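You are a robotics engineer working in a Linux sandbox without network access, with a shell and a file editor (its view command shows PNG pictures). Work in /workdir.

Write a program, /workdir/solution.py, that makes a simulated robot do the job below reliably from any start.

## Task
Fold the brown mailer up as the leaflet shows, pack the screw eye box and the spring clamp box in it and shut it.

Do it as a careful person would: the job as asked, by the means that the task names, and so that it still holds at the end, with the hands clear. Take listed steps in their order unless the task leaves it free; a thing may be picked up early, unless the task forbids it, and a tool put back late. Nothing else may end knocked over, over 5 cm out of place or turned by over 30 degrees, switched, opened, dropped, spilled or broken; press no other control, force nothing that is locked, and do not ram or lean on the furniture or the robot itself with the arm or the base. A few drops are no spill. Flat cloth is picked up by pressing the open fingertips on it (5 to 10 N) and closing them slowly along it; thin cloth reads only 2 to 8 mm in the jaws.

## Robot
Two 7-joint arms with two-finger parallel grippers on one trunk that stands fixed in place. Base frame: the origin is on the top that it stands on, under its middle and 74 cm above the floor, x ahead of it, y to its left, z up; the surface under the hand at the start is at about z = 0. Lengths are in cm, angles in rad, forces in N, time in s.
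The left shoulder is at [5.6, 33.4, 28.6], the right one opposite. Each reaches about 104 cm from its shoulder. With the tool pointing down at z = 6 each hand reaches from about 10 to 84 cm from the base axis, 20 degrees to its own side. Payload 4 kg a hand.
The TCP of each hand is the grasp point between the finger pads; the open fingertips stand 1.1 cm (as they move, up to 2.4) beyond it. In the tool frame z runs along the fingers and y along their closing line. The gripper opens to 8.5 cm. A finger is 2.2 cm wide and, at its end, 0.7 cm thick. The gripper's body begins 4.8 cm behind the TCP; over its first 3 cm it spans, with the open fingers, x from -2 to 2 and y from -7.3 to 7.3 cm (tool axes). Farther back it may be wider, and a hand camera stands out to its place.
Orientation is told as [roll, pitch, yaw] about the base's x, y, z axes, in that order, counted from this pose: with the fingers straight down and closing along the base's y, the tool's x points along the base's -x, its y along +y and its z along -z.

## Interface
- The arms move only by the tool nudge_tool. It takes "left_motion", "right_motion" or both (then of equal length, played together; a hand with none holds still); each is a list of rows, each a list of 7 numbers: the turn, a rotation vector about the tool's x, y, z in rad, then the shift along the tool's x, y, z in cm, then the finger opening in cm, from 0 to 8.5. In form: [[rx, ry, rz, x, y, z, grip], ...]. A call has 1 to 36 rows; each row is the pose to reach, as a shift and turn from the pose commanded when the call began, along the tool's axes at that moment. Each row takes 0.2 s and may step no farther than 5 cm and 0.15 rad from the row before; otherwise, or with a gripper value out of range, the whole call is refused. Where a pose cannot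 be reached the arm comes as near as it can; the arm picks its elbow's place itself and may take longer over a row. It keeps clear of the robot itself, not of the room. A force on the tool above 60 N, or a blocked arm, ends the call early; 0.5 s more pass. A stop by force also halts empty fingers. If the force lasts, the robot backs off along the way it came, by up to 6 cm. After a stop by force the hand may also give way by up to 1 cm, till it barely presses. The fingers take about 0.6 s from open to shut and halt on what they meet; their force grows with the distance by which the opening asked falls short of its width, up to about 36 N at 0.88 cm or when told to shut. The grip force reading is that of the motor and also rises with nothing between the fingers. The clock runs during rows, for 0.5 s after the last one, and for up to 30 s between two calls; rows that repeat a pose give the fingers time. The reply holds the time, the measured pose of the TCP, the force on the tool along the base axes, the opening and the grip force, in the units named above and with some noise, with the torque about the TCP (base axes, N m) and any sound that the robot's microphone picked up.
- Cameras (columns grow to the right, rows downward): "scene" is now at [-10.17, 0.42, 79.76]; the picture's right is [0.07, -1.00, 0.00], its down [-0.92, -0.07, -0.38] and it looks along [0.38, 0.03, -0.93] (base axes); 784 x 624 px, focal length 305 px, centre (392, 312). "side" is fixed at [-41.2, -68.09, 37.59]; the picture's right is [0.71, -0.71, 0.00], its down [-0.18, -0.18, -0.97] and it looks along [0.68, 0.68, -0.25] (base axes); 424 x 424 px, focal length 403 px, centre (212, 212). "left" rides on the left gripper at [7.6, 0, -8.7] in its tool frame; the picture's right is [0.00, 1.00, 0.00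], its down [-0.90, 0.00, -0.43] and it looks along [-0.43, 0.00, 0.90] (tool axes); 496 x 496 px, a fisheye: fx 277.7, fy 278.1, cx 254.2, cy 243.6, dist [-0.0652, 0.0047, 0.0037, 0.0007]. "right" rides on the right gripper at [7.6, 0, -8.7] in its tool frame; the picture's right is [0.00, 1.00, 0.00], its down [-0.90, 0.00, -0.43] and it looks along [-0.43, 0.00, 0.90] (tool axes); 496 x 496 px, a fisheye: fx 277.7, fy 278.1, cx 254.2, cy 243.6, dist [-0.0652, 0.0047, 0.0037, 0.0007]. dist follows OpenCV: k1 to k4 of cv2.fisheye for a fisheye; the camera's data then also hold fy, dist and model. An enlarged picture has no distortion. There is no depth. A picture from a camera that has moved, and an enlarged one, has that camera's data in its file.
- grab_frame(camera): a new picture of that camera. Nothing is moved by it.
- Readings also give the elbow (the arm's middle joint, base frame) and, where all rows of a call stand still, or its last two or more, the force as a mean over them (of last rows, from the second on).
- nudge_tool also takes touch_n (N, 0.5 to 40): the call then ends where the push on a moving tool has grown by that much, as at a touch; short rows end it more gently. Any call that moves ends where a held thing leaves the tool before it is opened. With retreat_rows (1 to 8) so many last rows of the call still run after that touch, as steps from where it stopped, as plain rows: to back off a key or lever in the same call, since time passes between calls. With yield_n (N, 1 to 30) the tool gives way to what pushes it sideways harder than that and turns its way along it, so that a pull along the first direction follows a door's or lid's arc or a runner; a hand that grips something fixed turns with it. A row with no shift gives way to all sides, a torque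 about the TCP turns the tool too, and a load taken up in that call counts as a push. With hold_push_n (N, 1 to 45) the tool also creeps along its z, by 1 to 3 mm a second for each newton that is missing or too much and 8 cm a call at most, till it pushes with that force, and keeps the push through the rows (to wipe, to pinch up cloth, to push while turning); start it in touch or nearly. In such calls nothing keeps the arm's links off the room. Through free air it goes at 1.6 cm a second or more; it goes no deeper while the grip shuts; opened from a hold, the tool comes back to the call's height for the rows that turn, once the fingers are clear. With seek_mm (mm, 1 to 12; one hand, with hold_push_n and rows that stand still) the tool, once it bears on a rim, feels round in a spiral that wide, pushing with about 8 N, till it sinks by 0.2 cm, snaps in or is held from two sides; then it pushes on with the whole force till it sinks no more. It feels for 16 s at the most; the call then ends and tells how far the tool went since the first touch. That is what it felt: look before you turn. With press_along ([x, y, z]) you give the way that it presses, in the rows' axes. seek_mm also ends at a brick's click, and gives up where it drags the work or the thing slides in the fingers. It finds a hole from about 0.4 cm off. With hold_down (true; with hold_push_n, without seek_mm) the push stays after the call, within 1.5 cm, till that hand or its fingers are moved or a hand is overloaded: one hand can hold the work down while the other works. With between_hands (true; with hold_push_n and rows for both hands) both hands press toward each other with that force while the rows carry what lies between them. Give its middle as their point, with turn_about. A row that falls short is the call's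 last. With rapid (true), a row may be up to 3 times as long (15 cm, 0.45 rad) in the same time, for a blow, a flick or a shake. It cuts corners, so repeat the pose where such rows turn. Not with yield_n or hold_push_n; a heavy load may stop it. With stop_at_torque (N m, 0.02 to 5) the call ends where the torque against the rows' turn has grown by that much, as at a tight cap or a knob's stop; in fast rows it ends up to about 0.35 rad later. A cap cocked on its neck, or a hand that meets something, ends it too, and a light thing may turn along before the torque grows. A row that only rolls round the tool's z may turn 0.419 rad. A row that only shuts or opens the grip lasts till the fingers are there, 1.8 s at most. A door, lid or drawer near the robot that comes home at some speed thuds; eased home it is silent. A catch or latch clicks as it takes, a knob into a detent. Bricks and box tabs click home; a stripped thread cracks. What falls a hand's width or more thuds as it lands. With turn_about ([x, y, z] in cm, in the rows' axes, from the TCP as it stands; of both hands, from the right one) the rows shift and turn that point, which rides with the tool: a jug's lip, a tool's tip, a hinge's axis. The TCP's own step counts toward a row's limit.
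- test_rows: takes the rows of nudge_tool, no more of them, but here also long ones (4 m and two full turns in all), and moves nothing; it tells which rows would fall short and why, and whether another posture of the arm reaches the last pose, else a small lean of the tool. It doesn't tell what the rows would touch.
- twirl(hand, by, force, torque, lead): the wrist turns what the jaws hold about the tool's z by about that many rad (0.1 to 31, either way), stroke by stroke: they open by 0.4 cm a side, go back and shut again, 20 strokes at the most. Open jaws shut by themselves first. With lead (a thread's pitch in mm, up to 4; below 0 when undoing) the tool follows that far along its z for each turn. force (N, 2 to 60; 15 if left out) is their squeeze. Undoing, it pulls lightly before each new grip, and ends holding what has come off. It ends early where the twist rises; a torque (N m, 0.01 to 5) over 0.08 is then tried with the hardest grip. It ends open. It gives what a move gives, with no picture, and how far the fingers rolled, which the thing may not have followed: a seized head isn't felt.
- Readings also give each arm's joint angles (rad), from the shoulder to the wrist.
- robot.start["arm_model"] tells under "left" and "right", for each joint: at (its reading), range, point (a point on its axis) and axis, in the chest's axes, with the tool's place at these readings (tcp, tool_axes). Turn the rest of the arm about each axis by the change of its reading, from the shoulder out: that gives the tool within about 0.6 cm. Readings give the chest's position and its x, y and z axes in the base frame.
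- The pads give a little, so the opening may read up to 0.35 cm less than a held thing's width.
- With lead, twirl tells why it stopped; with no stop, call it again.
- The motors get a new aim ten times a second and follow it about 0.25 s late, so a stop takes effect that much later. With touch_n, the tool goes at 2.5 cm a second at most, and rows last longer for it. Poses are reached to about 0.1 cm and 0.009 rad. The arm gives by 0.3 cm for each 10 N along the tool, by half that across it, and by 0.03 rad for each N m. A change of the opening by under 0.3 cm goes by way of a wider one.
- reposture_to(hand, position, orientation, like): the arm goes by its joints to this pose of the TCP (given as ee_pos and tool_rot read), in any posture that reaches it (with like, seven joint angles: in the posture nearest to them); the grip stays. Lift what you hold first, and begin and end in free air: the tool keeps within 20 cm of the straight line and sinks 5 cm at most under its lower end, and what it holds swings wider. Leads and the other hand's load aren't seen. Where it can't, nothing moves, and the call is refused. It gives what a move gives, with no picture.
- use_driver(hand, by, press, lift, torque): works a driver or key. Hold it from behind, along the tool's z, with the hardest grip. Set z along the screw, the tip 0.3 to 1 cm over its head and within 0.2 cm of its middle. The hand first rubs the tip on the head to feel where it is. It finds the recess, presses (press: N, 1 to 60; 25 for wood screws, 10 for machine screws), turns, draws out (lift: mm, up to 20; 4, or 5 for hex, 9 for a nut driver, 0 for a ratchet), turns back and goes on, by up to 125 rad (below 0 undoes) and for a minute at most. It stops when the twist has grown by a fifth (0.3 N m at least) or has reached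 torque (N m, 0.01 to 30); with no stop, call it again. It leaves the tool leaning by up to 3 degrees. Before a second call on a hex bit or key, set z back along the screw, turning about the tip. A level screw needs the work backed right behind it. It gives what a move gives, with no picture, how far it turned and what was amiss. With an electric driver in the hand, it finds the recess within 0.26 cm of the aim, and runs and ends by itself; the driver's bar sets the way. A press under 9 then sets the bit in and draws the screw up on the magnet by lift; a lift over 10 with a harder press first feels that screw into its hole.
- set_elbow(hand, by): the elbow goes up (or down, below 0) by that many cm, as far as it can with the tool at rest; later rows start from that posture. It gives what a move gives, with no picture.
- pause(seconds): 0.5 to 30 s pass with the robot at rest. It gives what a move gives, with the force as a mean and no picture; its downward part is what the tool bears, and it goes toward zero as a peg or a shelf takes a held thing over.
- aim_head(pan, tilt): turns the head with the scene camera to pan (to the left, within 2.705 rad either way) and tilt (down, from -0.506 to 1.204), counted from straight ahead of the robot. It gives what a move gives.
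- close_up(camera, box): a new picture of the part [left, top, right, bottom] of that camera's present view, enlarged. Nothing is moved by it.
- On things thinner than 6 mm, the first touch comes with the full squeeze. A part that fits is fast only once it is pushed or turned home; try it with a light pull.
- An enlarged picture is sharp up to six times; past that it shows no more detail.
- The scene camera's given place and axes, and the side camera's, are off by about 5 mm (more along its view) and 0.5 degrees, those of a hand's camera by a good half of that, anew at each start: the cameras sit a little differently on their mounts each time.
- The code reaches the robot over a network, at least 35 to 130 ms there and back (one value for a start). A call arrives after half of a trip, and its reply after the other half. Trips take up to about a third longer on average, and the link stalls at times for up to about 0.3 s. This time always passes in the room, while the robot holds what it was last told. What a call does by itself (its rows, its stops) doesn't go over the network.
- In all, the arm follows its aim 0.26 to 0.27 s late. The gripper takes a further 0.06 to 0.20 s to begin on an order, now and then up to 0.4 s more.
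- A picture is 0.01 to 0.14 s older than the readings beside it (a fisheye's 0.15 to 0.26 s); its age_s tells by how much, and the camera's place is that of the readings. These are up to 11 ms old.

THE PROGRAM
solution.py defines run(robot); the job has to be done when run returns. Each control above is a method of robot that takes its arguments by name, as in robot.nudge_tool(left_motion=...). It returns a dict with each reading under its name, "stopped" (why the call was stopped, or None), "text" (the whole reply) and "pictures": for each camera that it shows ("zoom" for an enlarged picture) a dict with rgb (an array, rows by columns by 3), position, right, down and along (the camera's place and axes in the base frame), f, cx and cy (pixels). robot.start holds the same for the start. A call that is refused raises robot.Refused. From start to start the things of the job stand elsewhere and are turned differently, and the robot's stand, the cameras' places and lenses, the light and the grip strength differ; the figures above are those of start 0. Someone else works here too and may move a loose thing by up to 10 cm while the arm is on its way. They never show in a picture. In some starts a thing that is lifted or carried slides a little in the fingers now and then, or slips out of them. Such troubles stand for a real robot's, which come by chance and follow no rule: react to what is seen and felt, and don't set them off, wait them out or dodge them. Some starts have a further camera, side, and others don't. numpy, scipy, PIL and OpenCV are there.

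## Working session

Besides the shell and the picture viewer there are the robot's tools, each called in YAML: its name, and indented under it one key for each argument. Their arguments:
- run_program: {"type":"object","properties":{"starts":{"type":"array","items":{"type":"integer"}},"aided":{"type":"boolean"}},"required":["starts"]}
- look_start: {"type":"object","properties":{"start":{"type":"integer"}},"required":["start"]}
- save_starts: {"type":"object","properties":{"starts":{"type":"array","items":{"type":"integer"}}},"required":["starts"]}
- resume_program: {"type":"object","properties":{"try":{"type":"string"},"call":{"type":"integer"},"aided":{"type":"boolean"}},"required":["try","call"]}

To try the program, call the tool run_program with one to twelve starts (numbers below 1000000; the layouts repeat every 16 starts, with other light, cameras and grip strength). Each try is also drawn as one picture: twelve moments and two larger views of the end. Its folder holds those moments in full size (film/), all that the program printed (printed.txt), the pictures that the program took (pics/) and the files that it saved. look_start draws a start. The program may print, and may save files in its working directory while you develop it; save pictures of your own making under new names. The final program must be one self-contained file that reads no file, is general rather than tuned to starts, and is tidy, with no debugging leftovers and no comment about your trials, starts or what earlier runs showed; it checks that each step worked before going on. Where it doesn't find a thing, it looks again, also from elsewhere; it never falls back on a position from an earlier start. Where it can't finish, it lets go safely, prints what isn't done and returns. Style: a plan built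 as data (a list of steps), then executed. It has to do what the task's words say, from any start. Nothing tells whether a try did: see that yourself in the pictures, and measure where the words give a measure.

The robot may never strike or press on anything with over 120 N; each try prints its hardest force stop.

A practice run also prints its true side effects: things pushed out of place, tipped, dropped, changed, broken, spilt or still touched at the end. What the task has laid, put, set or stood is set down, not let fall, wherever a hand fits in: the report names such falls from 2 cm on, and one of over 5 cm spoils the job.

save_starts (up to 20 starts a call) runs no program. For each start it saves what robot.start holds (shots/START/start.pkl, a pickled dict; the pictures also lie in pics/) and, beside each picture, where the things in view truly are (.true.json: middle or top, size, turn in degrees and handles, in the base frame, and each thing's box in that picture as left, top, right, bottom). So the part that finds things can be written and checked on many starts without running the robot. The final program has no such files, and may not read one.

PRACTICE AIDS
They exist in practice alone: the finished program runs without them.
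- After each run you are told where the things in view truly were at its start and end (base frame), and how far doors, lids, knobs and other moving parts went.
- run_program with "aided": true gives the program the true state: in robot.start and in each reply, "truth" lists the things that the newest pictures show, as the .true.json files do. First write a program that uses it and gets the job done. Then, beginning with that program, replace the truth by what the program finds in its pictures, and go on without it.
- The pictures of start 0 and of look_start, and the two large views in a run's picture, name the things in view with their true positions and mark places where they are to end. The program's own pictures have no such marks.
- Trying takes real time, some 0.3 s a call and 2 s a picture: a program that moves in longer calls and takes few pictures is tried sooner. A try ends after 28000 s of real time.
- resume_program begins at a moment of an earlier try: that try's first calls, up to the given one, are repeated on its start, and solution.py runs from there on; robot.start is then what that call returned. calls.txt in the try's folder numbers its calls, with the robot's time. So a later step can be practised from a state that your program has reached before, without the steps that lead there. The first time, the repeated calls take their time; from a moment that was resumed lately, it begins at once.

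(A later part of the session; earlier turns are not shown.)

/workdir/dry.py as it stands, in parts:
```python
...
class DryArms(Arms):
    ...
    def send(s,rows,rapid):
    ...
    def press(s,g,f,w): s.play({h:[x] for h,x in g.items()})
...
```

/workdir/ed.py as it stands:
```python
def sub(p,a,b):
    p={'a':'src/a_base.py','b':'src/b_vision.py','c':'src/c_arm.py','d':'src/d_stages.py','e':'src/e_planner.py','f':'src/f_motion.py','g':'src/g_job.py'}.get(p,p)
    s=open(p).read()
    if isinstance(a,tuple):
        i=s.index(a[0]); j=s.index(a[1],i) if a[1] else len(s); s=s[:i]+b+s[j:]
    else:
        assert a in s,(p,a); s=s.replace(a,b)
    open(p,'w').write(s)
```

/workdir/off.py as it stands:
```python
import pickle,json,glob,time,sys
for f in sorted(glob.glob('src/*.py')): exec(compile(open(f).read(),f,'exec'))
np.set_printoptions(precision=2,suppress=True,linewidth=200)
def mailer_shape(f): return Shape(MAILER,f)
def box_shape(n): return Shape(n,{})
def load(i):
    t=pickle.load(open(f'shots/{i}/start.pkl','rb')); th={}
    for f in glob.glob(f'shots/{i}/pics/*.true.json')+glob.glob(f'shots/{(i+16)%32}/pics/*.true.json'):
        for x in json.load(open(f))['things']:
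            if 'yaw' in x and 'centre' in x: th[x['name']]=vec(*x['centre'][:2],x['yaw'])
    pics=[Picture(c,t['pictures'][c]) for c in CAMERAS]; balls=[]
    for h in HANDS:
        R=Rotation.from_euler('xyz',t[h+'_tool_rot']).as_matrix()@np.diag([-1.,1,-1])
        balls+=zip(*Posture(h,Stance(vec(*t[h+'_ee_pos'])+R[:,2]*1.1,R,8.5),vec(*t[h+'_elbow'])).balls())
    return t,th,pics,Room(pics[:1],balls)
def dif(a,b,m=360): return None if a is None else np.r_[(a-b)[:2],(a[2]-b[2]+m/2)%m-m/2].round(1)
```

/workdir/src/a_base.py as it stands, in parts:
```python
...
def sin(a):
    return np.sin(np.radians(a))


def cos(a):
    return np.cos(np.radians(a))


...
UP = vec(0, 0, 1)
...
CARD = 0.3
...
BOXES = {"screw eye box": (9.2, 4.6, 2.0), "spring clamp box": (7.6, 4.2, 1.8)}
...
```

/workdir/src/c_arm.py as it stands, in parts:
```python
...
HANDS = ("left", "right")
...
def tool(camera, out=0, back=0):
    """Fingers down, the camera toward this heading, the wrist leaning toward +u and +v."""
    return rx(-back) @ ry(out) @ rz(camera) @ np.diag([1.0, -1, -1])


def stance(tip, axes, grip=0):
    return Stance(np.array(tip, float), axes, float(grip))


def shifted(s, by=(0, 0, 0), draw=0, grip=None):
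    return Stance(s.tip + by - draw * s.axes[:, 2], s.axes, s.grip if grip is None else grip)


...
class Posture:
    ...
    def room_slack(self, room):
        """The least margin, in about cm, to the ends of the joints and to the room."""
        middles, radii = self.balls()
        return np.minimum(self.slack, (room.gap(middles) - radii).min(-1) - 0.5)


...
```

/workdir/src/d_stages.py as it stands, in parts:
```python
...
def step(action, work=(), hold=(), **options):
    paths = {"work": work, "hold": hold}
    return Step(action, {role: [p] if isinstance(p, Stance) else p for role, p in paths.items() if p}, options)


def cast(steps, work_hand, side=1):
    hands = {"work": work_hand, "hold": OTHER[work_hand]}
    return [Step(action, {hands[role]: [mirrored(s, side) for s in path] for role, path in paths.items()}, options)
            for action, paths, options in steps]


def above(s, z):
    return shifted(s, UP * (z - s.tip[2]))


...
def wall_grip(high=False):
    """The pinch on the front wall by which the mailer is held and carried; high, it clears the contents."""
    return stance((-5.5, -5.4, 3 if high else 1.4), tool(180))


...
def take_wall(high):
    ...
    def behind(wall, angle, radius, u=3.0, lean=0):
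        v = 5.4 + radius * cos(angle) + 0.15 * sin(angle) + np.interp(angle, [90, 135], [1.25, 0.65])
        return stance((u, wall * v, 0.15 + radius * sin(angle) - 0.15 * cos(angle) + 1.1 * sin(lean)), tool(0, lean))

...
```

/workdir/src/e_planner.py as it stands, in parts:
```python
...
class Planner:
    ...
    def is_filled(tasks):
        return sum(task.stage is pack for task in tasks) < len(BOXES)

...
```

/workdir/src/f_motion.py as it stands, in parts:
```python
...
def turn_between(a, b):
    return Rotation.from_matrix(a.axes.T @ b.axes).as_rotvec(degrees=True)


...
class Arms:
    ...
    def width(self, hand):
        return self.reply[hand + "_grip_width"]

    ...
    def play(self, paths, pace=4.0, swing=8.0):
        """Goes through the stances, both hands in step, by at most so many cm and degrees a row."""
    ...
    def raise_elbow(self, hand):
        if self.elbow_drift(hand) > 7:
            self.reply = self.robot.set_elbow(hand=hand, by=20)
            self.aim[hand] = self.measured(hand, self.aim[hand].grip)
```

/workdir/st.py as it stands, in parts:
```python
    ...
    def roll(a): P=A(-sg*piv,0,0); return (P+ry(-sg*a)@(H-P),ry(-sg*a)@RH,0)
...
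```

```bash
cd /workdir && python3 - <<'EOF'
from ed import sub
sub('d',('def take_wall(high):','def leave_wall'),'''def take_wall(high, angle):
    """The closing fingers follow the wall from this angle to upright."""
    def astride(a, play):
        low, top = grip.tip[2] * cos(a), 5.4 * cos(a)
        return shifted(grip, (0, -(low + top) / 2, grip.tip[2] * (sin(a) - 1)), grip=top - low + play)

    grip = wall_grip(high)
    wide = shifted(astride(angle, 0), (0, -1.5 + 2 * cos(angle), 0), grip=7.5)
    closing = [astride(a, 0.3) for a in np.arange(angle, 90, 8)]
    return [step("reach", hold=above(wide, 9)),
            step("look"),
            step("move", hold=[above(wide, 9), wide, astride(angle, 2), *closing] + [shifted(grip, 0.3 * UP)] * 3 + [grip]),
            step("take", hold=grip)]


''')
sub('d','''((7.2, 1.4, 1.5), (-85, 4, -16), 4),
        ((5, 1.7, 1.2), (-90, 0, -17), 4), ((3.7, 3.05, 1.1), (-90, 0, -22), 4))]''','''((7.2, 1.4, 1.5), (-85, 7, -16), 4),
        ((5, 1.7, 1.3), (-90, 6, -17), 4), ((3.6, 3.05, 1.2), (-90, 6, -22), 4))]''')
sub('d','''for a in (141, 148, 155, 162)], pace=0.4),
        step("wait", seconds=3),
''','''for a in (141, 148, 155, 161)], pace=0.4),
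        step("move", work=behind(1, 167, 6), pace=0.04),
        step("wait", seconds=3),
''')
sub('d','''    steps = [
        step("reach", work=shifted(near, (1, 0, 4))),
        step("look"),
        step("move", work=[shifted(near, (1, 0, 2)), near], hold''','''    righting = [stance((u, v, 12), tool(-90, 10)) for u, v in ((16.5, 10), (11.8, 11.5), (11.8, 5.5), (11.8, 8), (17, 7.5))]
    steps = [
        step("reach", work=righting[0]),
        step("look"),
        step("move", work=righting + [shifted(near, (1, 0, 4))], pace=2),
        step("move", work=[shifted(near, (1, 0, 2)), near], hold''')
sub('d','''"""The mailer is rolled to get under the wall's edge; the wall is raised, rolled in, pinched and pressed home."""''','''"""The back wall is pushed upright by its wing, lest its ear jam the roll. The mailer is then tipped
    to get under the side wall's edge, and that wall is raised, rolled in, pinched and pressed home."""''')
sub('e','''        slack = np.full((3, len(poses)), 20.0)
''','''        slack, twists = np.full((3, len(poses)), 20.0), np.zeros((2, len(poses)))
''')
sub('e','''            margins = {HANDS.index(hand): postures[hand].room_slack(self.room) for hand in moved}
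''','''            margins = {}
            for hand in moved:
                row, posture = HANDS.index(hand), postures[hand]
                wound_through = abs(posture.last_joint - twists[row, alive]) > 180
                margins[row], twists[row, alive] = posture.room_slack(self.room) - 99 * wound_through, posture.last_joint
''')
sub('e','b.limb_radii) + 1','b.limb_radii) * 1.5 - 1.5')
sub('e','(take_wall(high)[-1:], take_wall(high))','([step("take", hold=wall_grip(high))], take_wall(high, 70))')
sub('e','''                holding = cast(take_wall(self.is_filled(tasks))[-1:], hand, choice["side"]) * stage.held_before
''','''                holding = cast([step("take", hold=wall_grip(self.is_filled(tasks)))], hand, choice["side"]) * stage.held_before
''')
sub('e','else take_wall(high), *self','else take_wall(high, folds["front"]), *self')
sub('f','''        while rows:
            rows = rows[self.send(rows[:36], rapid=pace > 5 or swing > 8.5):]
''','''        while rows:
            twists = [max(abs(turn_between(self.aim[hand], s)[2]) for hand, s in row.items()) for row in rows[:36]]
            count = np.searchsorted(np.maximum.accumulate(twists), 45)
            rows = rows[self.send(rows[:count], rapid=pace > 5 or swing > 8.5):]
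            for hand in paths if twists[count - 1] > 10 else ():
                self.raise_elbow(hand)
''')
sub('f','''        path = []
        if abs(corners[1]''','''        self.raise_elbow(hand)
        path = []
        if abs(corners[1]''')
sub('g','''        for first in range(0, len(path), 9):
            self.arms.play({hand: path[first:first + 9]}, pace=3)
            self.arms.raise_elbow(hand)
''','''        self.arms.play({hand: path}, pace=3)
''')
sub('g','''        width = BOXES[what][1] if what in BOXES else CARD
        if not all(max(0.12, width - 0.5) < self.arms.width(hand) < width + 0.4 for hand in paths):''','''        width, play = (BOXES[what][1], 0.5) if what in BOXES else (CARD, 0.17)
        if any(abs(self.arms.width(hand) - width) > play for hand in paths):''')
EOF
rm -rf /tmp/plans/*; ./mk 9 1; cat dry.py | head -60; time ./dr 0 1 2 3 4 10 15 12
```

```text
16:46:09
exec(open('off.py').read()); import os,hashlib
exec(open('t5.py').read().split("exec(open('off.py').read())")[1].split("if __name__")[0])
class DryArms(Arms):
    rows=0
    def measured(s,h,g): return opened(s.aim[h],g) if hasattr(s,'aim') else Arms.measured(s,h,g)
    def send(s,rows,rapid):
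        last=s.aim
        for r in rows:
            for h in r: assert norm(tcp(r[h])-tcp(last[h]))<(15 if rapid else 5) and norm(turn_between(last[h],r[h]))<(25 if rapid else 8.5)
            last=r
        s.aim.update(rows[-1]); s.rows+=len(rows)+3; s.reply=dict(s.reply)
        for h in rows[0]:
            p=Posture(h,s.aim[h]); s.reply[h+'_elbow']=p.limbs[6]; s.reply[h+'_joint angles']=[0]*6+[np.radians(p.last_joint)*(1 if h=='right' else -1)]
        return len(rows)
    def press(s,g,f,w): s.play({h:[x] for h,x in g.items()})
    def repose(s,h,g):
        a=s.polar(h); s.aim[h]=g; s.send([{h:g}],1); s.rows+=abs(s.polar(h)-a).max()/4
    def wait(s,t): s.rows+=5*t
    def route(s,h,g,*a):
        m,c=Arms.route(s,h,g,*a); s.note=(h,round(m,1),c[0].round(),c[-1].round()); 
        if m<-0.5:
            P=Posture(h,from_polar(h,np.linspace(c[:-1],c[1:],4,axis=1).reshape(-1,6),4)); b,r=P.balls()
            s.note+=('\n via',c[2].round(),*['\n '+str(np.minimum(x,9).round().astype(int)) for x in (P.slack,P.room_slack(a[0]),ball_gap(b,r,*s.balls(OTHER[h]))+1,(a[1].query(b)[0]-r).min(-1))])
        if -1.5<m<-0.5: print('   tight',*s.note)
        return m,c
class Dry(Worker):
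    def pictures(s,*a): return []
    def locate(s,n,p,shape=None): s.card=Shape(MAILER,s.folds)
    def finish(s,_,task,folds): s.tasks.remove(task); s.folds=folds; s.card=Shape(MAILER,folds)
    def feel(s,*a,**k): pass
    listen=check=regauge=feel
    def drag(s,_,goal):
        while True:
            pose=s.poses[MAILER]; lack=vec(*(goal-pose)[:2],wrap(goal[2]-pose[2])); size=max(norm(lack[:2])/6,abs(lack[2])/20)
            if size<.17: return
            st=pose+np.linspace(0,2,7)[:,None]*lack/max(size,1); T=s.drag_touches(st); s.reach({h:[above(x,2.5)] for h,x in T.items()})
            s.arms.play({h:[placed(above(x,4),st[-1])] for h,x in T.items()}); s.poses[MAILER]=st[3]; print('  drag',[T[h].tip[:2] for h in T])
class R: pass
os.makedirs('/tmp/plans',exist_ok=True); H=hashlib.md5(''.join(open(f).read() for f in sorted(glob.glob('src/[a-e]*.py'))).encode()).hexdigest()[:6]
for i in map(int,sys.argv[1:]):
    t,th,pics,room=load(i); p=th['brown mailer']; room.map_out([to_world(p,o) for o in mailer_shape({}).outlines])
    r=R(); r.start=t; w=Dry(r); w.arms=DryArms(r); w.room=room; w.card=Shape(MAILER,{}); R.Refused=KeyError; w.poses.update({MAILER:p,**{n:th[n] for n in BOXES}}); f=f'/tmp/plans/{i}_{H}'
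    try:
        if not os.path.exists(f):
            P=Planner(room,w.poses,JOB); S=P.plan({}); pickle.dump(S,open(f,'wb')); print(i,round(P.solve(JOB,{})[0][0,P.cell(p)]),show(P,S,p) if os.environ.get('V') else '')
        for a,paths,o in pickle.load(open(f,'rb')): getattr(w,a)(paths,**o)
        w.stand_clear(); print(i,'ok',w.arms.rows//5,'s',flush=True)
    except Trouble as e: print(i,'TROUBLE',w.tasks[:1] and w.tasks[0].name,a,e,*w.arms.note,flush=True)
0 509 
Traceback (most recent call last):
  File "/workdir/dry.py", line 46, in <module>
    for a,paths,o in pickle.load(open(f,'rb')): getattr(w,a)(paths,**o)
                                                ~~~~~~~~~~~~^^^^^^^^^^^
  File "src/g_job.py", line 141, in park
    if self.travel(hand, from_polar(hand, spot, self.arms.aim[hand].grip)):
       ~~~~~~~~~~~^^^^^^^^^^^^^^^^^^^^^^^^^^^^^^^^^^^^^^^^^^^^^^^^^^^^^^^^
  File "src/g_job.py", line 111, in travel
    self.arms.follow(hand, corners, goal.grip, 4.5 if hand in self.holds else 7)
    ~~~~~~~~~~~~~~~~^^^^^^^^^^^^^^^^^^^^^^^^^^^^^^^^^^^^^^^^^^^^^^^^^^^^^^^^^^^^
  File "src/f_motion.py", line 148, in follow
    self.raise_elbow(hand)
    ~~~~~~~~~~~~~~~~^^^^^^
  File "src/f_motion.py", line 183, in raise_elbow
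    self.reply = self.robot.set_elbow(hand=hand, by=20)
                 ^^^^^^^^^^^^^^^^^^^^
AttributeError: 'R' object has no attribute 'set_elbow'
1 308 
  drag [array([10.5,  2. ]), array([-3.5, -6. ])]
  drag [array([10.5, -2. ]), array([-17.5,   2. ])]
Traceback (most recent call last):
  File "/workdir/dry.py", line 46, in <module>
    for a,paths,o in pickle.load(open(f,'rb')): getattr(w,a)(paths,**o)
                                                ~~~~~~~~~~~~^^^^^^^^^^^
  File "src/g_job.py", line 154, in press
    self.arms.press({hand: shifted(s, self.bearing[hand]) if bearing else s for hand, s in goals.items()},
    ~~~~~~~~~~~~~~~^^^^^^^^^^^^^^^^^^^^^^^^^^^^^^^^^^^^^^^^^^^^^^^^^^^^^^^^^^^^^^^^^^^^^^^^^^^^^^^^^^^^^^^
TypeError: DryArms.press() missing 1 required positional argument: 'w'
2 356 
Traceback (most recent call last):
  File "/workdir/dry.py", line 46, in <module>
    for a,paths,o in pickle.load(open(f,'rb')): getattr(w,a)(paths,**o)
                                                ~~~~~~~~~~~~^^^^^^^^^^^
  File "src/g_job.py", line 141, in park
    if self.travel(hand, from_polar(hand, spot, self.arms.aim[hand].grip)):
       ~~~~~~~~~~~^^^^^^^^^^^^^^^^^^^^^^^^^^^^^^^^^^^^^^^^^^^^^^^^^^^^^^^^
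  File "src/g_job.py", line 111, in travel
    self.arms.follow(hand, corners, goal.grip, 4.5 if hand in self.holds else 7)
    ~~~~~~~~~~~~~~~~^^^^^^^^^^^^^^^^^^^^^^^^^^^^^^^^^^^^^^^^^^^^^^^^^^^^^^^^^^^^
  File "src/f_motion.py", line 148, in follow
    self.raise_elbow(hand)
    ~~~~~~~~~~~~~~~~^^^^^^
  File "src/f_motion.py", line 183, in raise_elbow
    self.reply = self.robot.set_elbow(hand=hand, by=20)
                 ^^^^^^^^^^^^^^^^^^^^
AttributeError: 'R' object has no attribute 'set_elbow'
3 407 
Traceback (most recent call last):
  File "/workdir/dry.py", line 46, in <module>
    for a,paths,o in pickle.load(open(f,'rb')): getattr(w,a)(paths,**o)
                                                ~~~~~~~~~~~~^^^^^^^^^^^
  File "/workdir/dry.py", line 36, in drag
    st=pose+np.linspace(0,2,7)[:,None]*lack/max(size,1); T=s.drag_touches(st); s.reach({h:[above(x,2.5)] for h,x in T.items()})
                                                                               ~~~~~~~^^^^^^^^^^^^^^^^^^^^^^^^^^^^^^^^^^^^^^^^^
  File "src/g_job.py", line 122, in reach
    if self.travel(hand, goals[hand]):
       ~~~~~~~~~~~^^^^^^^^^^^^^^^^^^^
  File "src/g_job.py", line 111, in travel
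    self.arms.follow(hand, corners, goal.grip, 4.5 if hand in self.holds else 7)
    ~~~~~~~~~~~~~~~~^^^^^^^^^^^^^^^^^^^^^^^^^^^^^^^^^^^^^^^^^^^^^^^^^^^^^^^^^^^^
  File "src/f_motion.py", line 148, in follow
    self.raise_elbow(hand)
    ~~~~~~~~~~~~~~~~^^^^^^
  File "src/f_motion.py", line 183, in raise_elbow
    self.reply = self.robot.set_elbow(hand=hand, by=20)
                 ^^^^^^^^^^^^^^^^^^^^
AttributeError: 'R' object has no attribute 'set_elbow'
10 511 
Traceback (most recent call last):
  File "/workdir/dry.py", line 46, in <module>
    for a,paths,o in pickle.load(open(f,'rb')): getattr(w,a)(paths,**o)
                                                ~~~~~~~~~~~~^^^^^^^^^^^
  File "src/g_job.py", line 154, in press
    self.arms.press({hand: shifted(s, self.bearing[hand]) if bearing else s for hand, s in goals.items()},
    ~~~~~~~~~~~~~~~^^^^^^^^^^^^^^^^^^^^^^^^^^^^^^^^^^^^^^^^^^^^^^^^^^^^^^^^^^^^^^^^^^^^^^^^^^^^^^^^^^^^^^^
TypeError: DryArms.press() missing 1 required positional argument: 'w'
4 972 
  drag [array([ 7., 18.]), array([ 0., -2.])]
4 TROUBLE raise the front wall drag the blank is out of reach of one hand left 2.2 [  21.   34.    6. -134.    0.   -0.] [ -51.   35.    2. -102.    0.   -0.]
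15 828 
Traceback (most recent call last):
  File "/workdir/dry.py", line 46, in <module>
    for a,paths,o in pickle.load(open(f,'rb')): getattr(w,a)(paths,**o)
                                                ~~~~~~~~~~~~^^^^^^^^^^^
  File "src/g_job.py", line 122, in reach
    if self.travel(hand, goals[hand]):
       ~~~~~~~~~~~^^^^^^^^^^^^^^^^^^^
  File "src/g_job.py", line 111, in travel
    self.arms.follow(hand, corners, goal.grip, 4.5 if hand in self.holds else 7)
    ~~~~~~~~~~~~~~~~^^^^^^^^^^^^^^^^^^^^^^^^^^^^^^^^^^^^^^^^^^^^^^^^^^^^^^^^^^^^
  File "src/f_motion.py", line 148, in follow
    self.raise_elbow(hand)
    ~~~~~~~~~~~~~~~~^^^^^^
  File "src/f_motion.py", line 183, in raise_elbow
    self.reply = self.robot.set_elbow(hand=hand, by=20)
                 ^^^^^^^^^^^^^^^^^^^^
AttributeError: 'R' object has no attribute 'set_elbow'
12 649 
Traceback (most recent call last):
  File "/workdir/dry.py", line 46, in <module>
    for a,paths,o in pickle.load(open(f,'rb')): getattr(w,a)(paths,**o)
                                                ~~~~~~~~~~~~^^^^^^^^^^^
  File "src/g_job.py", line 122, in reach
    if self.travel(hand, goals[hand]):
       ~~~~~~~~~~~^^^^^^^^^^^^^^^^^^^
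  File "src/g_job.py", line 111, in travel
    self.arms.follow(hand, corners, goal.grip, 4.5 if hand in self.holds else 7)
    ~~~~~~~~~~~~~~~~^^^^^^^^^^^^^^^^^^^^^^^^^^^^^^^^^^^^^^^^^^^^^^^^^^^^^^^^^^^^
  File "src/f_motion.py", line 148, in follow
    self.raise_elbow(hand)
    ~~~~~~~~~~~~~~~~^^^^^^
  File "src/f_motion.py", line 183, in raise_elbow
    self.reply = self.robot.set_elbow(hand=hand, by=20)
                 ^^^^^^^^^^^^^^^^^^^^
AttributeError: 'R' object has no attribute 'set_elbow'
real	1m28.461s
user	2m42.025s
sys	0m7.311s
```

```bash
cd /workdir && python3 - <<'EOF'
from ed import sub
sub('dry.py','def press(s,g,f,w):','def raise_elbow(s,h): pass\n    def press(s,g,f):')
sub('dr','2>&1 | cat','2>&1 | grep -v "^  drag" | tail -${T:-12}')
EOF
./dr 0 1 2 3 10 15 12
```

```text
1 ok 407.0 s
   tight right -1.2 [  61.   27.    4. -140.    0.   -0.] [ 74.  57.   4. -83.  -6.   1.] 
 via [ 72.  26.  18. -83.  -3.   0.] 
 [3 4 4 4 4 6 8 9 9 9 9 9 9 9 9 9] 
 [3 4 4 4 4 5 5 5 5 5 4 5 5 5 5 4] 
 [ 9  9  9  9  9  9  9  9  9  7  5  2  2  0  0 -2] 
 [4 5 7 8 8 9 9 9 9 9 9 8 8 6 5 4]
0 TROUBLE raise the back wall park an arm's way is blocked left -4.0 [-96.  25.   9. -93.  -3. -22.] [ 0. 25. 25.  0.  0. -0.] 
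 via [-34.  25.  55. -78.  -2. -11.] 
 [3 8 8 8 8 8 4 0 0 3 6 8 8 9 9 9] 
 [ 3  4  1 -1 -1 -2 -1  0  0  1  2  2  2  2  3  3] 
 [ 5  5  1 -2 -2 -4  1  9  9  9  8  7  7  8  9  9] 
 [9 9 9 9 9 9 9 9 9 9 9 9 9 9 9 9]
2 ok 448.0 s
   tight left -0.7 [47. 34.  4. 90.  0. -0.] [ 12.  32.   4. -15.   0.   6.] 
 via [29. 44.  8. 38.  0.  3.] 
 [9 9 9 9 9 9 9 9 9 9 9 9 9 9 9 8] 
 [5 5 5 5 5 4 5 5 5 5 5 5 5 5 5 5] 
 [ 9  9  9  9  9  9  9  9  9  9  5 -1 -1 -1  0 -1] 
 [4 5 7 8 8 8 8 8 8 8 8 8 8 6 5 4]
3 ok 430.0 s
10 ok 500.0 s
15 ok 603.0 s
12 ok 522.0 s
```

run_program:
  starts: [1,3,10]
  aided: true

```text
start 1: the program ran to its end; ended at 569 s after 324 calls; force stops 0; side effects: none; picture: runs/060_start1/film.png
truly, at the start (base frame, cm): brown mailer middle [22.4, -18.3, 0.2], turned 121.0 degrees; screw eye box middle [19.0, -56.7, 1.0], turned 118.0 degrees; brown mailer inside top [22.1, -18.5, 0.3], turned 121.0 degrees; spring clamp box middle [17.7, 12.7, 0.9], turned -158.0 degrees; brown mailer front wall middle [29.4, -14.1, 0.2], turned to 0.0 degrees (shut 90.0, open 0.0); brown mailer right front ear middle [23.3, -4.4, 0.2], turned to -0.0 degrees (shut 90.0, open 0.0); brown mailer left front ear middle [35.2, -23.8, 0.2], turned to -0.0 degrees (shut 90.0, open 0.0); brown mailer right outer wall middle [16.1, -8.0, 0.2], turned to -0.0 degrees (shut 90.0, open 0.0); brown mailer right wall top middle [14.5, -5.4, 0.2], turned to 0.0 degrees (shut 90.0, open 0.0); brown mailer right inner wall middle [12.9, -2.8, 0.2], turned to 0.0 degrees (shut 90.0, open 0.0); brown mailer left outer wall middle [28.7, -28.6, 0.2], turned to -0.0 degrees (shut 90.0, open 0.0); brown mailer left wall top middle [30.3, -31.3, 0.2], turned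 to 0.0 degrees (shut 90.0, open 0.0); brown mailer back wall middle [15.5, -22.6, 0.2], turned to -0.0 degrees (shut 90.0, open 0.0); brown mailer right back ear middle [9.7, -12.8, 0.2], turned to 0.0 degrees (shut 90.0, open 0.0); brown mailer left inner wall middle [31.9, -33.9, 0.2], turned to 0.0 degrees (shut 90.0, open 0.0); brown mailer left back ear middle [21.5, -32.2, 0.2], turned to 0.0 degrees (shut 90.0, open 0.0)
truly, at the end (base frame, cm): brown mailer middle [29.3, -8.7, 0.2], turned 91.0 degrees; screw eye box middle [29.4, -12.4, 1.3], turned 180.0 degrees; brown mailer inside top [28.9, -8.7, 0.3], turned 91.0 degrees; spring clamp box middle [29.3, -5.6, 1.2], turned -180.0 degrees; brown mailer left wall top middle [29.4, -17.7, 5.7], turned to 80.3 degrees (shut 90.0, open 0.0); brown mailer right wall top middle [29.1, 0.4, 5.7], turned to 81.7 degrees (shut 90.0, open 0.0); brown mailer left lid wing middle [29.9, -16.9, 5.9], turned to 88.2 degrees (shut 90.0, open 0.0); brown mailer right lid wing middle [29.5, -0.4, 5.9], turned to 88.2 degrees (shut 90.0, open 0.0); brown mailer lid middle [28.9, -8.7, 7.7], turned to 66.0 degrees (shut 90.0, open 0.0); brown mailer right back ear middle [26.1, 0.3, 2.7], turned to 89.5 degrees (shut 90.0, open 0.0); brown mailer left back ear middle [26.5, -17.7, 2.7], turned to 89.5 degrees (shut 90.0, open 0.0); brown mailer left inner wall middle [29.4, -17.3, 3.1], turned to 98.9 degrees (shut 90.0, open 0.0); brown mailer right inner wall middle [29.1, 0.0, 3.1], turned to 97.4 degrees (shut 90.0, open 0.0); brown mailer right outer wall middle [29.1, 0.7, 2.9], turned to 89.5 degrees (shut 90.0, open 0.0); brown mailer left outer wall middle [29.5, -18.0, 2.9], turned to 89.6 degrees (shut 90.0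, open 0.0); brown mailer tuck flap middle [36.0, -8.5, 10.1], turned to 12.7 degrees (shut 90.0, open 0.0)
truly, parts that move: brown mailer front wall turns from 90 (shut) to 0 (open) degrees: 0 at the start, 0 to 149.3 on the way, 89.9 at the end; brown mailer right front ear turns from 90 (shut) to 0 (open) degrees: -0 at the start, -29.1 to 160.3 on the way, 89.5 at the end; brown mailer left front ear turns from 90 (shut) to 0 (open) degrees: -0 at the start, -29.1 to 161 on the way, 89.5 at the end; brown mailer right outer wall turns from 90 (shut) to 0 (open) degrees: -0 at the start, -0 to 90.4 on the way, 89.5 at the end; brown mailer right wall top turns from 90 (shut) to 0 (open) degrees: 0 at the start, -0.2 to 81.8 on the way, 81.7 at the end; brown mailer right inner wall turns from 90 (shut) to 0 (open) degrees: 0 at the start, 0 to 109.5 on the way, 97.4 at the end; brown mailer left outer wall turns from 90 (shut) to 0 (open) degrees: -0 at the start, -0 to 89.9 on the way, 89.6 at the end; brown mailer left wall top turns from 90 (shut) to 0 (open) degrees: 0 at the start, 0 to 80.5 on the way, 80.3 at the end
Going over it again, as "shut the lid" did not take.

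start 3: the program ran to its end; ended at 447 s after 274 calls; force stops 0; side effects: parcel front is still touched; picture: runs/060_start3/film.png
truly, at the start (base frame, cm): brown mailer middle [27.8, 42.7, 0.2], turned -123.0 degrees; screw eye box middle [60.3, 56.1, 1.0], turned 28.0 degrees; brown mailer inside top [28.2, 42.5, 0.3], turned -123.0 degrees; spring clamp box middle [12.6, 10.2, 0.9], turned 116.0 degrees; brown mailer left back ear middle [40.8, 47.8, 0.2], turned to 0.0 degrees (shut 90.0, open 0.0); brown mailer left lid wing middle [47.0, 42.3, 0.2], turned to 0.0 degrees (shut 90.0, open 0.0); brown mailer left wall top middle [36.2, 55.4, 0.2], turned to 0.0 degrees (shut 90.0, open 0.0); brown mailer left outer wall middle [34.5, 52.8, 0.2], turned to -0.0 degrees (shut 90.0, open 0.0); brown mailer left inner wall middle [37.9, 57.9, 0.2], turned to 0.0 degrees (shut 90.0, open 0.0); brown mailer back wall middle [34.6, 38.2, 0.2], turned to -0.0 degrees (shut 90.0, open 0.0); brown mailer lid middle [41.3, 33.8, 0.2], turned to -0.0 degrees (shut 90.0, open 0.0); brown mailer right lid wing middle [35.7, 25.3, 0.2], turned to 0.0 degrees (shut 90.0, open 0.0); brown mailer left front ear middle [27.4, 56.6, 0.2], turned to -0.0 degrees (shut 90.0, open 0.0); leaflet middle [63.2, 21.3, 13.3], turned -126.0 degrees; brown mailer tuck flap middle [47.6, 29.6, 0.2], turned to -0.0 degrees (shut 90.0, open 0.0); brown mailer right back ear middle [28.2, 28.8, 0.2], turned to 0.0 degrees (shut 90.0, open 0.0)
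truly, at the end (base frame, cm): brown mailer middle [29.6, 16.6, 0.2], turned 87.0 degrees; screw eye box middle [60.3, 56.1, 1.0], turned 28.0 degrees; brown mailer inside top [29.2, 16.7, 0.4], turned 87.0 degrees; spring clamp box middle [12.6, 10.2, 0.9], turned 116.0 degrees; brown mailer right front ear middle [33.0, 25.5, 2.8], turned to 89.5 degrees (shut 90.0, open 0.0); brown mailer front wall middle [35.0, 16.4, 2.9], turned to 90.7 degrees (shut 90.0, open 0.0); brown mailer right inner wall middle [30.0, 25.3, 3.1], turned to 98.2 degrees (shut 90.0, open 0.0); brown mailer right outer wall middle [30.1, 26.0, 3.0], turned to 89.5 degrees (shut 90.0, open 0.0); brown mailer right wall top middle [30.1, 25.7, 5.8], turned to 81.0 degrees (shut 90.0, open 0.0); brown mailer left lid wing middle [23.4, 6.7, 11.1], turned to 1.4 degrees (shut 90.0, open 0.0); brown mailer back wall middle [24.1, 16.9, 3.1], turned to 86.6 degrees (shut 90.0, open 0.0); brown mailer left inner wall middle [28.8, -1.5, 0.4], turned to 1.2 degrees (shut 90.0, open 0.0); brown mailer left wall top middle [28.9, 1.5, 0.3], turned to 1.2 degrees (shut 90.0, open 0.0); brown mailer right back ear middle [22.4, 27.0, 2.8], turned to -64.2 degrees (shut 90.0, open 0.0); brown mailer left back ear middle [26.0, 7.7, 3.0], turned to 87.2 degrees (shut 90.0, open 0.0); brown mailer right lid wing middle [24.3, 27.1, 11.1], turned to 1.0 degrees (shut 90.0, open 0.0)
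truly, parts that move: brown mailer left back ear turns from 90 (shut) to 0 (open) degrees: 0 at the start, -72.2 to 158.9 on the way, 87.2 at the end; brown mailer left lid wing turns from 90 (shut) to 0 (open) degrees: 0 at the start, 0 to 1.4 on the way, 1.4 at the end; brown mailer left wall top turns from 90 (shut) to 0 (open) degrees: 0 at the start, -0.2 to 3.6 on the way, 1.2 at the end; brown mailer left outer wall turns from 90 (shut) to 0 (open) degrees: -0 at the start, -0 to 4.5 on the way, 0.5 at the end; brown mailer left inner wall turns from 90 (shut) to 0 (open) degrees: 0 at the start, -0.1 to 2.5 on the way, 1.2 at the end; brown mailer back wall turns from 90 (shut) to 0 (open) degrees: -0 at the start, -0.1 to 160.6 on the way, 86.6 at the end; brown mailer lid turns from 90 (shut) to 0 (open) degrees: -0 at the start, -4.2 to 10.5 on the way, 0.9 at the end; brown mailer right lid wing turns from 90 (shut) to 0 (open) degrees: 0 at the start, 0 to 1.7 on the way, 1 at the end
Going over it again, as an arm stopped short (stopped in row 19 (right hand): the arm was blocked (upper arm on something outside); the commanded pose is now the measured one).

start 10: the program ran to its end; ended at 651 s after 372 calls; force stops 0; side effects: parcel flap is still touched; picture: runs/060_start10/film.png
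truly, at the start (base frame, cm): brown mailer middle [33.5, 41.2, 0.2], turned 99.0 degrees; screw eye box middle [55.4, 52.7, 1.0], turned -155.0 degrees; brown mailer inside top [33.1, 41.1, 0.3], turned 99.0 degrees; spring clamp box middle [20.1, 15.7, 0.9], turned -155.0 degrees; leaflet middle [52.5, 10.1, 13.3], turned -143.0 degrees; brown mailer left inner wall middle [36.5, 23.2, 0.2], turned to 0.0 degrees (shut 90.0, open 0.0); brown mailer left wall top middle [36.0, 26.2, 0.2], turned to 0.0 degrees (shut 90.0, open 0.0); brown mailer right front ear middle [39.6, 53.7, 0.2], turned to -0.0 degrees (shut 90.0, open 0.0); brown mailer right wall top middle [31.0, 56.2, 0.2], turned to 0.0 degrees (shut 90.0, open 0.0); brown mailer right inner wall middle [30.5, 59.2, 0.2], turned to 0.0 degrees (shut 90.0, open 0.0); brown mailer right outer wall middle [31.5, 53.1, 0.2], turned to -0.0 degrees (shut 90.0, open 0.0); brown mailer left outer wall middle [35.5, 29.3, 0.2], turned to -0.0 degrees (shut 90.0, open 0.0); brown mailer left back ear middle [27.5, 28.7, 0.2], turned to 0.0 degrees (shut 90.0, open 0.0); brown mailer front wall middle [41.5, 42.5, 0.2], turned to 0.0 degrees (shut 90.0, open 0.0); brown mailer right back ear middle [23.8, 51.1, 0.2], turned to 0.0 degrees (shut 90.0, open 0.0); brown mailer left front ear middle [43.3, 31.3, 0.2], turned to -0.0 degrees (shut 90.0, open 0.0)
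truly, at the end (base frame, cm): brown mailer middle [29.1, 31.9, 0.2], turned 64.0 degrees; screw eye box middle [27.6, 28.7, 1.3], turned -26.0 degrees; brown mailer inside top [28.7, 32.1, 0.3], turned 64.0 degrees; spring clamp box middle [30.4, 34.7, 1.2], turned 155.0 degrees; brown mailer tuck flap middle [35.5, 28.8, 4.7], turned to 37.4 degrees (shut 90.0, open 0.0); brown mailer front wall middle [33.9, 29.6, 2.9], turned to 90.5 degrees (shut 90.0, open 0.0); brown mailer left front ear middle [27.8, 22.5, 2.7], turned to 89.5 degrees (shut 90.0, open 0.0); brown mailer left lid wing middle [25.5, 24.5, 3.9], turned to 88.7 degrees (shut 90.0, open 0.0); brown mailer left wall top middle [25.1, 23.9, 5.7], turned to 84.4 degrees (shut 90.0, open 0.0); brown mailer left inner wall middle [25.2, 24.2, 3.0], turned to 94.8 degrees (shut 90.0, open 0.0); brown mailer left outer wall middle [24.9, 23.6, 2.9], turned to 89.5 degrees (shut 90.0, open 0.0); brown mailer lid middle [29.1, 32.0, 5.9], turned to 86.4 degrees (shut 90.0, open 0.0); brown mailer left back ear middle [22.4, 25.2, 2.7], turned to 89.5 degrees (shut 90.0, open 0.0); brown mailer right front ear middle [35.8, 38.7, 2.7], turned to 89.5 degrees (shut 90.0, open 0.0); brown mailer back wall middle [24.3, 34.3, 2.9], turned to 91.4 degrees (shut 90.0, open 0.0); brown mailer right lid wing middle [32.9, 39.3, 3.9], turned to 88.7 degrees (shut 90.0, open 0.0)
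truly, parts that move: brown mailer left inner wall turns from 90 (shut) to 0 (open) degrees: 0 at the start, -0.1 to 109.2 on the way, 94.8 at the end; brown mailer left wall top turns from 90 (shut) to 0 (open) degrees: 0 at the start, -0.2 to 84.5 on the way, 84.4 at the end; brown mailer right front ear turns from 90 (shut) to 0 (open) degrees: -0 at the start, -32.5 to 160.3 on the way, 89.5 at the end; brown mailer right wall top turns from 90 (shut) to 0 (open) degrees: 0 at the start, -0.1 to 85.7 on the way, 85.5 at the end; brown mailer right inner wall turns from 90 (shut) to 0 (open) degrees: 0 at the start, 0 to 110.3 on the way, 93.7 at the end; brown mailer right outer wall turns from 90 (shut) to 0 (open) degrees: -0 at the start, -0 to 90.4 on the way, 89.5 at the end; brown mailer left outer wall turns from 90 (shut) to 0 (open) degrees: -0 at the start, -0.6 to 90.5 on the way, 89.5 at the end; brown mailer left back ear turns from 90 (shut) to 0 (open) degrees: 0 at the start, -69.4 to 159.9 on the way, 89.5 at the end
Going over it again, as "shut the lid" did not take.
```

```bash
cd /workdir; ./lg 1 200 190 | awk '/finish roll in the left/{p=1} p' | head -62
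```

```text
#178 finish roll in the left wall 240/262,0.01
#179 L[5.6 -7.2 9.1] g5.0 
 seen/true LWT 90/80
#186 look err[0.1 -0 -0.6] 357/383,0.00
#187 R[-5.4 -5.4 1.4] F[-1 -1 2] g0.3 
#190 carry err[0.2 0.1 -0.5] 
 seen/true LWT 90/80
#198 look err[0.1 0.1 0] 291/335,0.02
#199 L[22.8 -0.1 6.3] g0.0 BW=91 
#200 L[21.9 -0.1 2.3] g0.0 R[-5.5 -5.4 2.2] g0.3 
#201 L[20.9 -0.1 2.8] g0.0 
#202 L[19.7 -0.1 3] F[2 0 0] g0.0 R[-5.4 -5.4 1.4] F[-3 0 -1] g0.3 RIW=10 ROW=17 RWT=12 
#203 L[10.9 -0.2 9.2] g0.0 RIW=6 ROW=84 RWT=7 
#204 L[9 -0.9 2.5] F[-1 1 4] g1.0 RIW=110 ROW=90 RWT=71 
 ! 205 heard: click, click
#205 L[9.1 -0.9 0.8] F[-1 -2 -1] g1.0 RIW=98 RWT=82 
#206 L[9 0.5 6.9] g0.0 
#208 press L[9 0.6 6] F[0 0 13] g0.0 
#209 L[9.1 0.4 9.2] g0.0 
#209 listen 
 seen/true LWT 90/80
#212 finish roll in the right wall 238/270,0.02
#214 carry err[0.2 -0.1 -0.5] 
#215 R[-5.5 -6.9 8.9] g5.0 
#224 look err[0.1 -0 0.3] 96/99,0.00
#225 R[-1.2 0 0.5] g7.2 
#226 R[-1.2 -0 0.4] g4.6 
#227 R[-1.3 0 4] g4.6 
 seen/true LWT 90/80
#232 look err[0 0 -0.6] 301/319,0.01
#233 R[-2.7 -1.2 0.8] g4.6 
#234 R[-2.5 -1.6 8.8] g5.3 
#234 finish pack the screw eye box 301/319,0.01
#243 look err[0 -0.1 -0.2] 93/108,0.00
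#244 R[-1.4 -0 0.6] g6.9 
#245 R[-1.5 -0 0.5] g4.2 
#246 R[-1.5 0 4.2] g4.2 
 seen/true LWT 90/80
#250 look err[0 -0 -0.6] 217/229,0.01
#251 R[3.2 -1.3 0.9] g4.2 
#252 R[2.8 -1.6 8.8] g4.8 
#252 finish pack the spring clamp box 217/229,0.01
 seen/true LWT 90/80
#261 look err[0 -0 0.1] 225/239,0.01
#262 R[-5.5 -5.4 3] g0.3 
#264 carry err[-0 -0.1 -0.5] 
 seen/true LWT 90/80
#273 look err[0.1 0.1 -0.4] 311/338,0.01
#274 L[4.1 5.3 18.4] g0.3 
#278 L[4.1 3.1 15.2] F[1 -1 2] g0.3 TF=112 
#282 L[9.7 5.2 22.2] g3.0 L=-1 TF=8 
#282 finish fold the flap 311/338,0.01
#284 carry err[-0.1 0.1 0.5] 
#285 R[-5.5 -6.8 9] g5.0 
 seen/true LWT 90/80
#290 look err[0.1 0 0.1] 368/404,0.01
#291 L[10.7 5.4 11.6] g0.3 R[-10.6 5.4 11.4] g0.3 LLW=1 
#294 L[8.2 -0.7 8.4] F[2 0 2] g0.3 R[-8.2 -0.4 8.3] F[-2 2 2] g0.3 LLW=90 L=41 RLW=90 
#295 R[-3.4 1.8 11] g0.0 LLW=87 TF=5 
#296 L[3.9 -4.1 19] g0.0 RLW=87 TF=9 
#297 L[3.2 -8.1 6.4] g0.0 R[-3.3 -1.8 7.8] g0.0 err[0.3 -1.7 -8.9] L=80 TF=33 
#298 L[3 -10.3 12.1] g0.0 err[0.3 -1.7 -8.9] L=75 TF=22 
```

View /workdir/runs/060_start10/film.png

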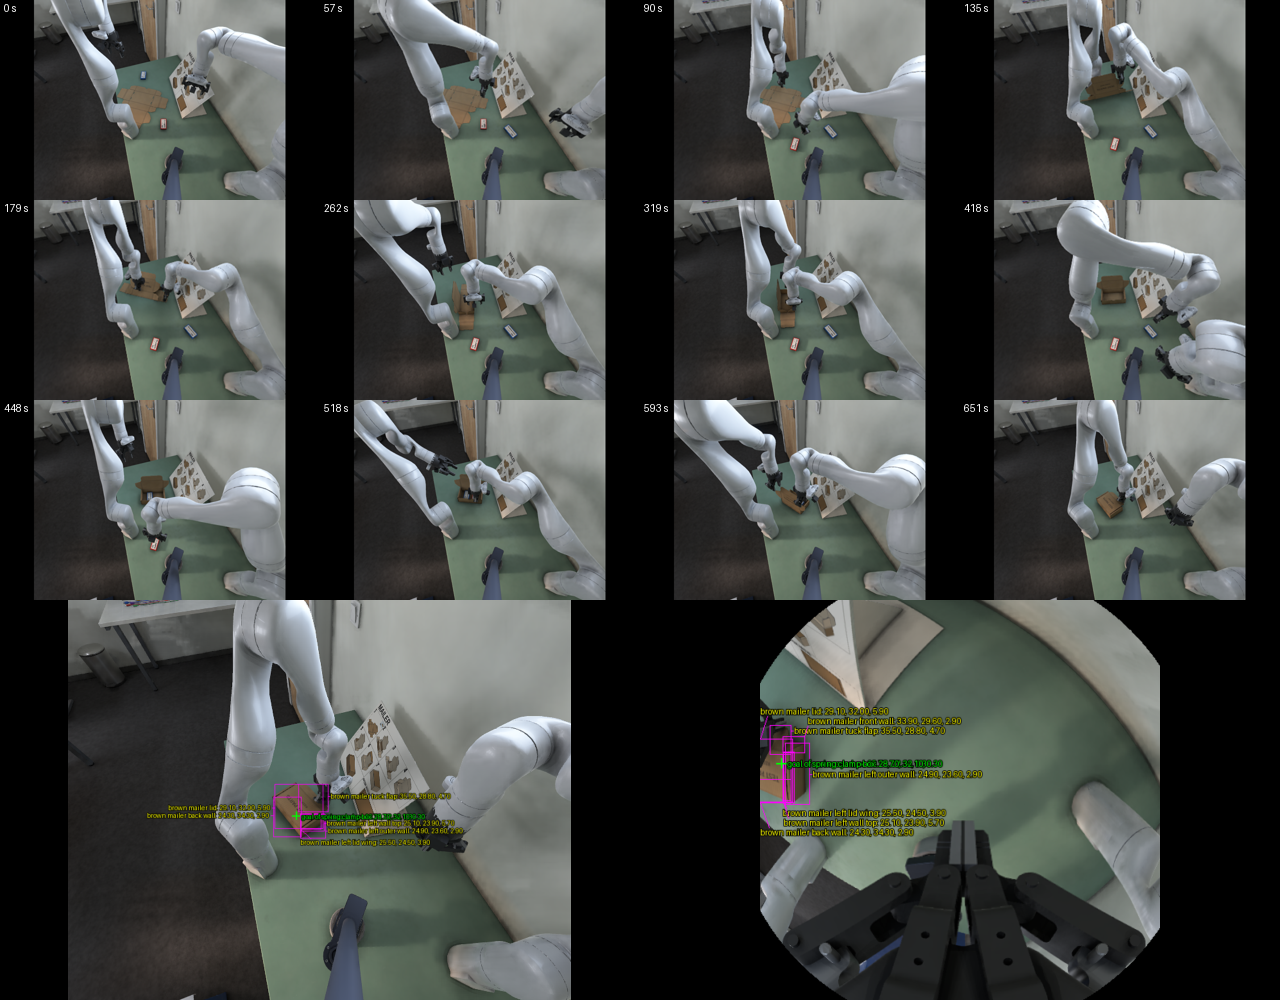

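```bash
cd /workdir; ./lg 1 200 190 | awk '/^#298/{p=1} p' | head -12; ./lg 10 200 190 | awk '/finish fold the flap/{p=1} p' | grep -v "seen/true [LR]WT"| head -18; ./lg 3 200 200 | awk '/finish raise the back/{p=1} p' | grep -E "!|TROUBLE|BE|finish" | head -40
```

```text
#298 L[3 -10.3 12.1] g0.0 err[0.3 -1.7 -8.9] L=75 TF=22 
#299 R[-3.4 -3 6.1] F[0 0 2] g0.0 err[0.4 -1.3 -9.9] L=87 
#301 press R[-3.4 -3.1 6] F[-1 1 7] g0.0 err[0.4 -1.3 -9.9] TF=13 
#302 R[-3.5 -3.2 11.9] g0.0 err[0.4 -1.3 -9.9] L=66 
 seen/true LWT 90/80
TROUBLE 305 shut the lid finish "shut the lid" did not take
#305 finish shut the lid 281/297,0.01
#311 park 
#312 park 
 seen/true LLW 74/88 LWT 90/80
 seen/true L -0/66 RLW 1/88 LLW 1/88 LWT 90/80 TF 2/13
TROUBLE 324 shut the lid look the mailer has moved
#308 finish fold the flap 288/319,0.01
#312 carry err[0.2 -0.3 -0.5] 
#313 R[5.9 -7.1 8.9] g5.0 
 seen/true RLW -2/-12
#323 look err[-0.1 0.1 0.4] 315/343,0.01
#324 L[5.6 -5.4 3.1] g0.3 
#328 carry err[-0 0.3 0.5] 
#329 L[5.6 -7 9.1] g5.0 
#340 look err[0 0.1 0.3] 360/392,0.03
#341 R[-10.5 5.4 11.4] F[0 1 3] g0.3 L[11.1 5.2 11.5] g0.3 RLW=0 
#344 R[-8.3 -0.4 8.4] F[0 2 1] g0.3 L[8.1 -0.7 8.2] F[0 -2 0] g0.3 LLW=89 RLW=91 
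#345 L[3.4 1.7 11.1] g0.0 L=40 RLW=87 TF=4 
#346 R[-4.2 -4 19] g0.0 TF=8 
#347 R[-3.9 -8.1 6.4] g0.0 L[3.3 -2 7.9] g0.0 err[-0.4 -1.6 5.3] L=81 TF=30 
#348 R[-3.5 -10.3 12.1] g0.0 err[-0.4 -1.6 5.3] L=74 TF=21 
#349 L[3.3 -3 6.1] F[-1 1 2] g0.0 err[-0.5 -1.2 8.3] L=87 
#351 press L[3.4 -3.1 6] F[-1 0 6] g0.0 err[-0.5 -1.2 8.3] TF=10 
#352 L[3.6 -3.2 11.8] g0.0 err[-0.5 -1.2 8.3] L=66 
#124 finish raise the back wall 462/503,0.02
#141 L[2.8 1.2 3.2] F[-3 16 35] g0.0 BW=146 LBE=-16 RBE=-16 
#142 L[2.8 0.7 2.4] F[-1 5 20] g0.0 BW=157 FW=73 LBE=-55 L=-2 RBE=-55 
#143 wait BW=161 FW=66 LBE=-72 L=-4 RBE=-72 
#144 L[2.8 -2.9 3.7] F[0 -2 0] g0.0 BW=94 FW=132 LBE=-37 L=2 RBE=-37 
 seen/true LBE -0/-37
#152 finish crease both walls 180/206,0.03
 seen/true LBE -10/-37
#173 R[-3.6 3 1.3] g4.0 BW=86 LBE=159 
#175 R[-11.5 -8.4 2.3] g0.0 LBE=88 
 seen/true RBE -19/-37
#181 finish fold in the left ears 237/331,0.04
 seen/true RBE -9/-37
 seen/true RBE -2/-37
#206 L[5 3.2 1.2] g4.1 err[1.4 0.2 -0.3] FW=90 RBE=-29 
 seen/true RBE 87/-29
#214 finish fold in the right ears 298/335,0.01
 seen/true RBE 87/-29
#223 L[11 -0.2 9.3] F[2 -1 -1] g0.0 RBE=-52 RFE=89 ROW=81 
#224 L[9 -0.8 2.6] F[-1 0 4] g0.9 BW=78 RBE=-48 RIW=110 ROW=90 RWT=70 
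 ! 225 heard: click, click
 seen/true RBE 85/-49 RWT 90/81
#232 finish roll in the right wall 264/311,0.01
 seen/true RBE 87/-50 RWT 90/81
 seen/true RBE 87/-50
 ! 255 the right upper arm leant on something, up to 101 N
 ! 255 hardest press of base, trunk or arm so far: 80 N
 ! 255 stopped in row 19 (right hand): the arm was blocked (upper arm on something outside); the commanded pose is now the measured one
TROUBLE 255 roll in the left wall an arm stopped short (stopped in row 19 (right hand): the arm was blocked (upper arm on something outside); the commanded pose is now the measured one)
#255 R[-20.2 3.2 8.5] g0.0 BW=86 RBE=-64 
 ! 256 the right upper arm leant on something, up to 19 N
 ! 256 hardest press of base, trunk or arm so far: 80 N
 ! 257 the right upper arm leant on something, up to 12 N
 ! 257 hardest press of base, trunk or arm so far: 80 N
 ! 258 the right upper arm leant on something, up to 9 N
 ! 258 hardest press of base, trunk or arm so far: 80 N
 ! 259 hardest press of base, trunk or arm so far: 80 N
 ! 260 hardest press of base, trunk or arm so far: 80 N
 seen/true RBE 87/-64
 ! 264 hardest press of base, trunk or arm so far: 80 N
```

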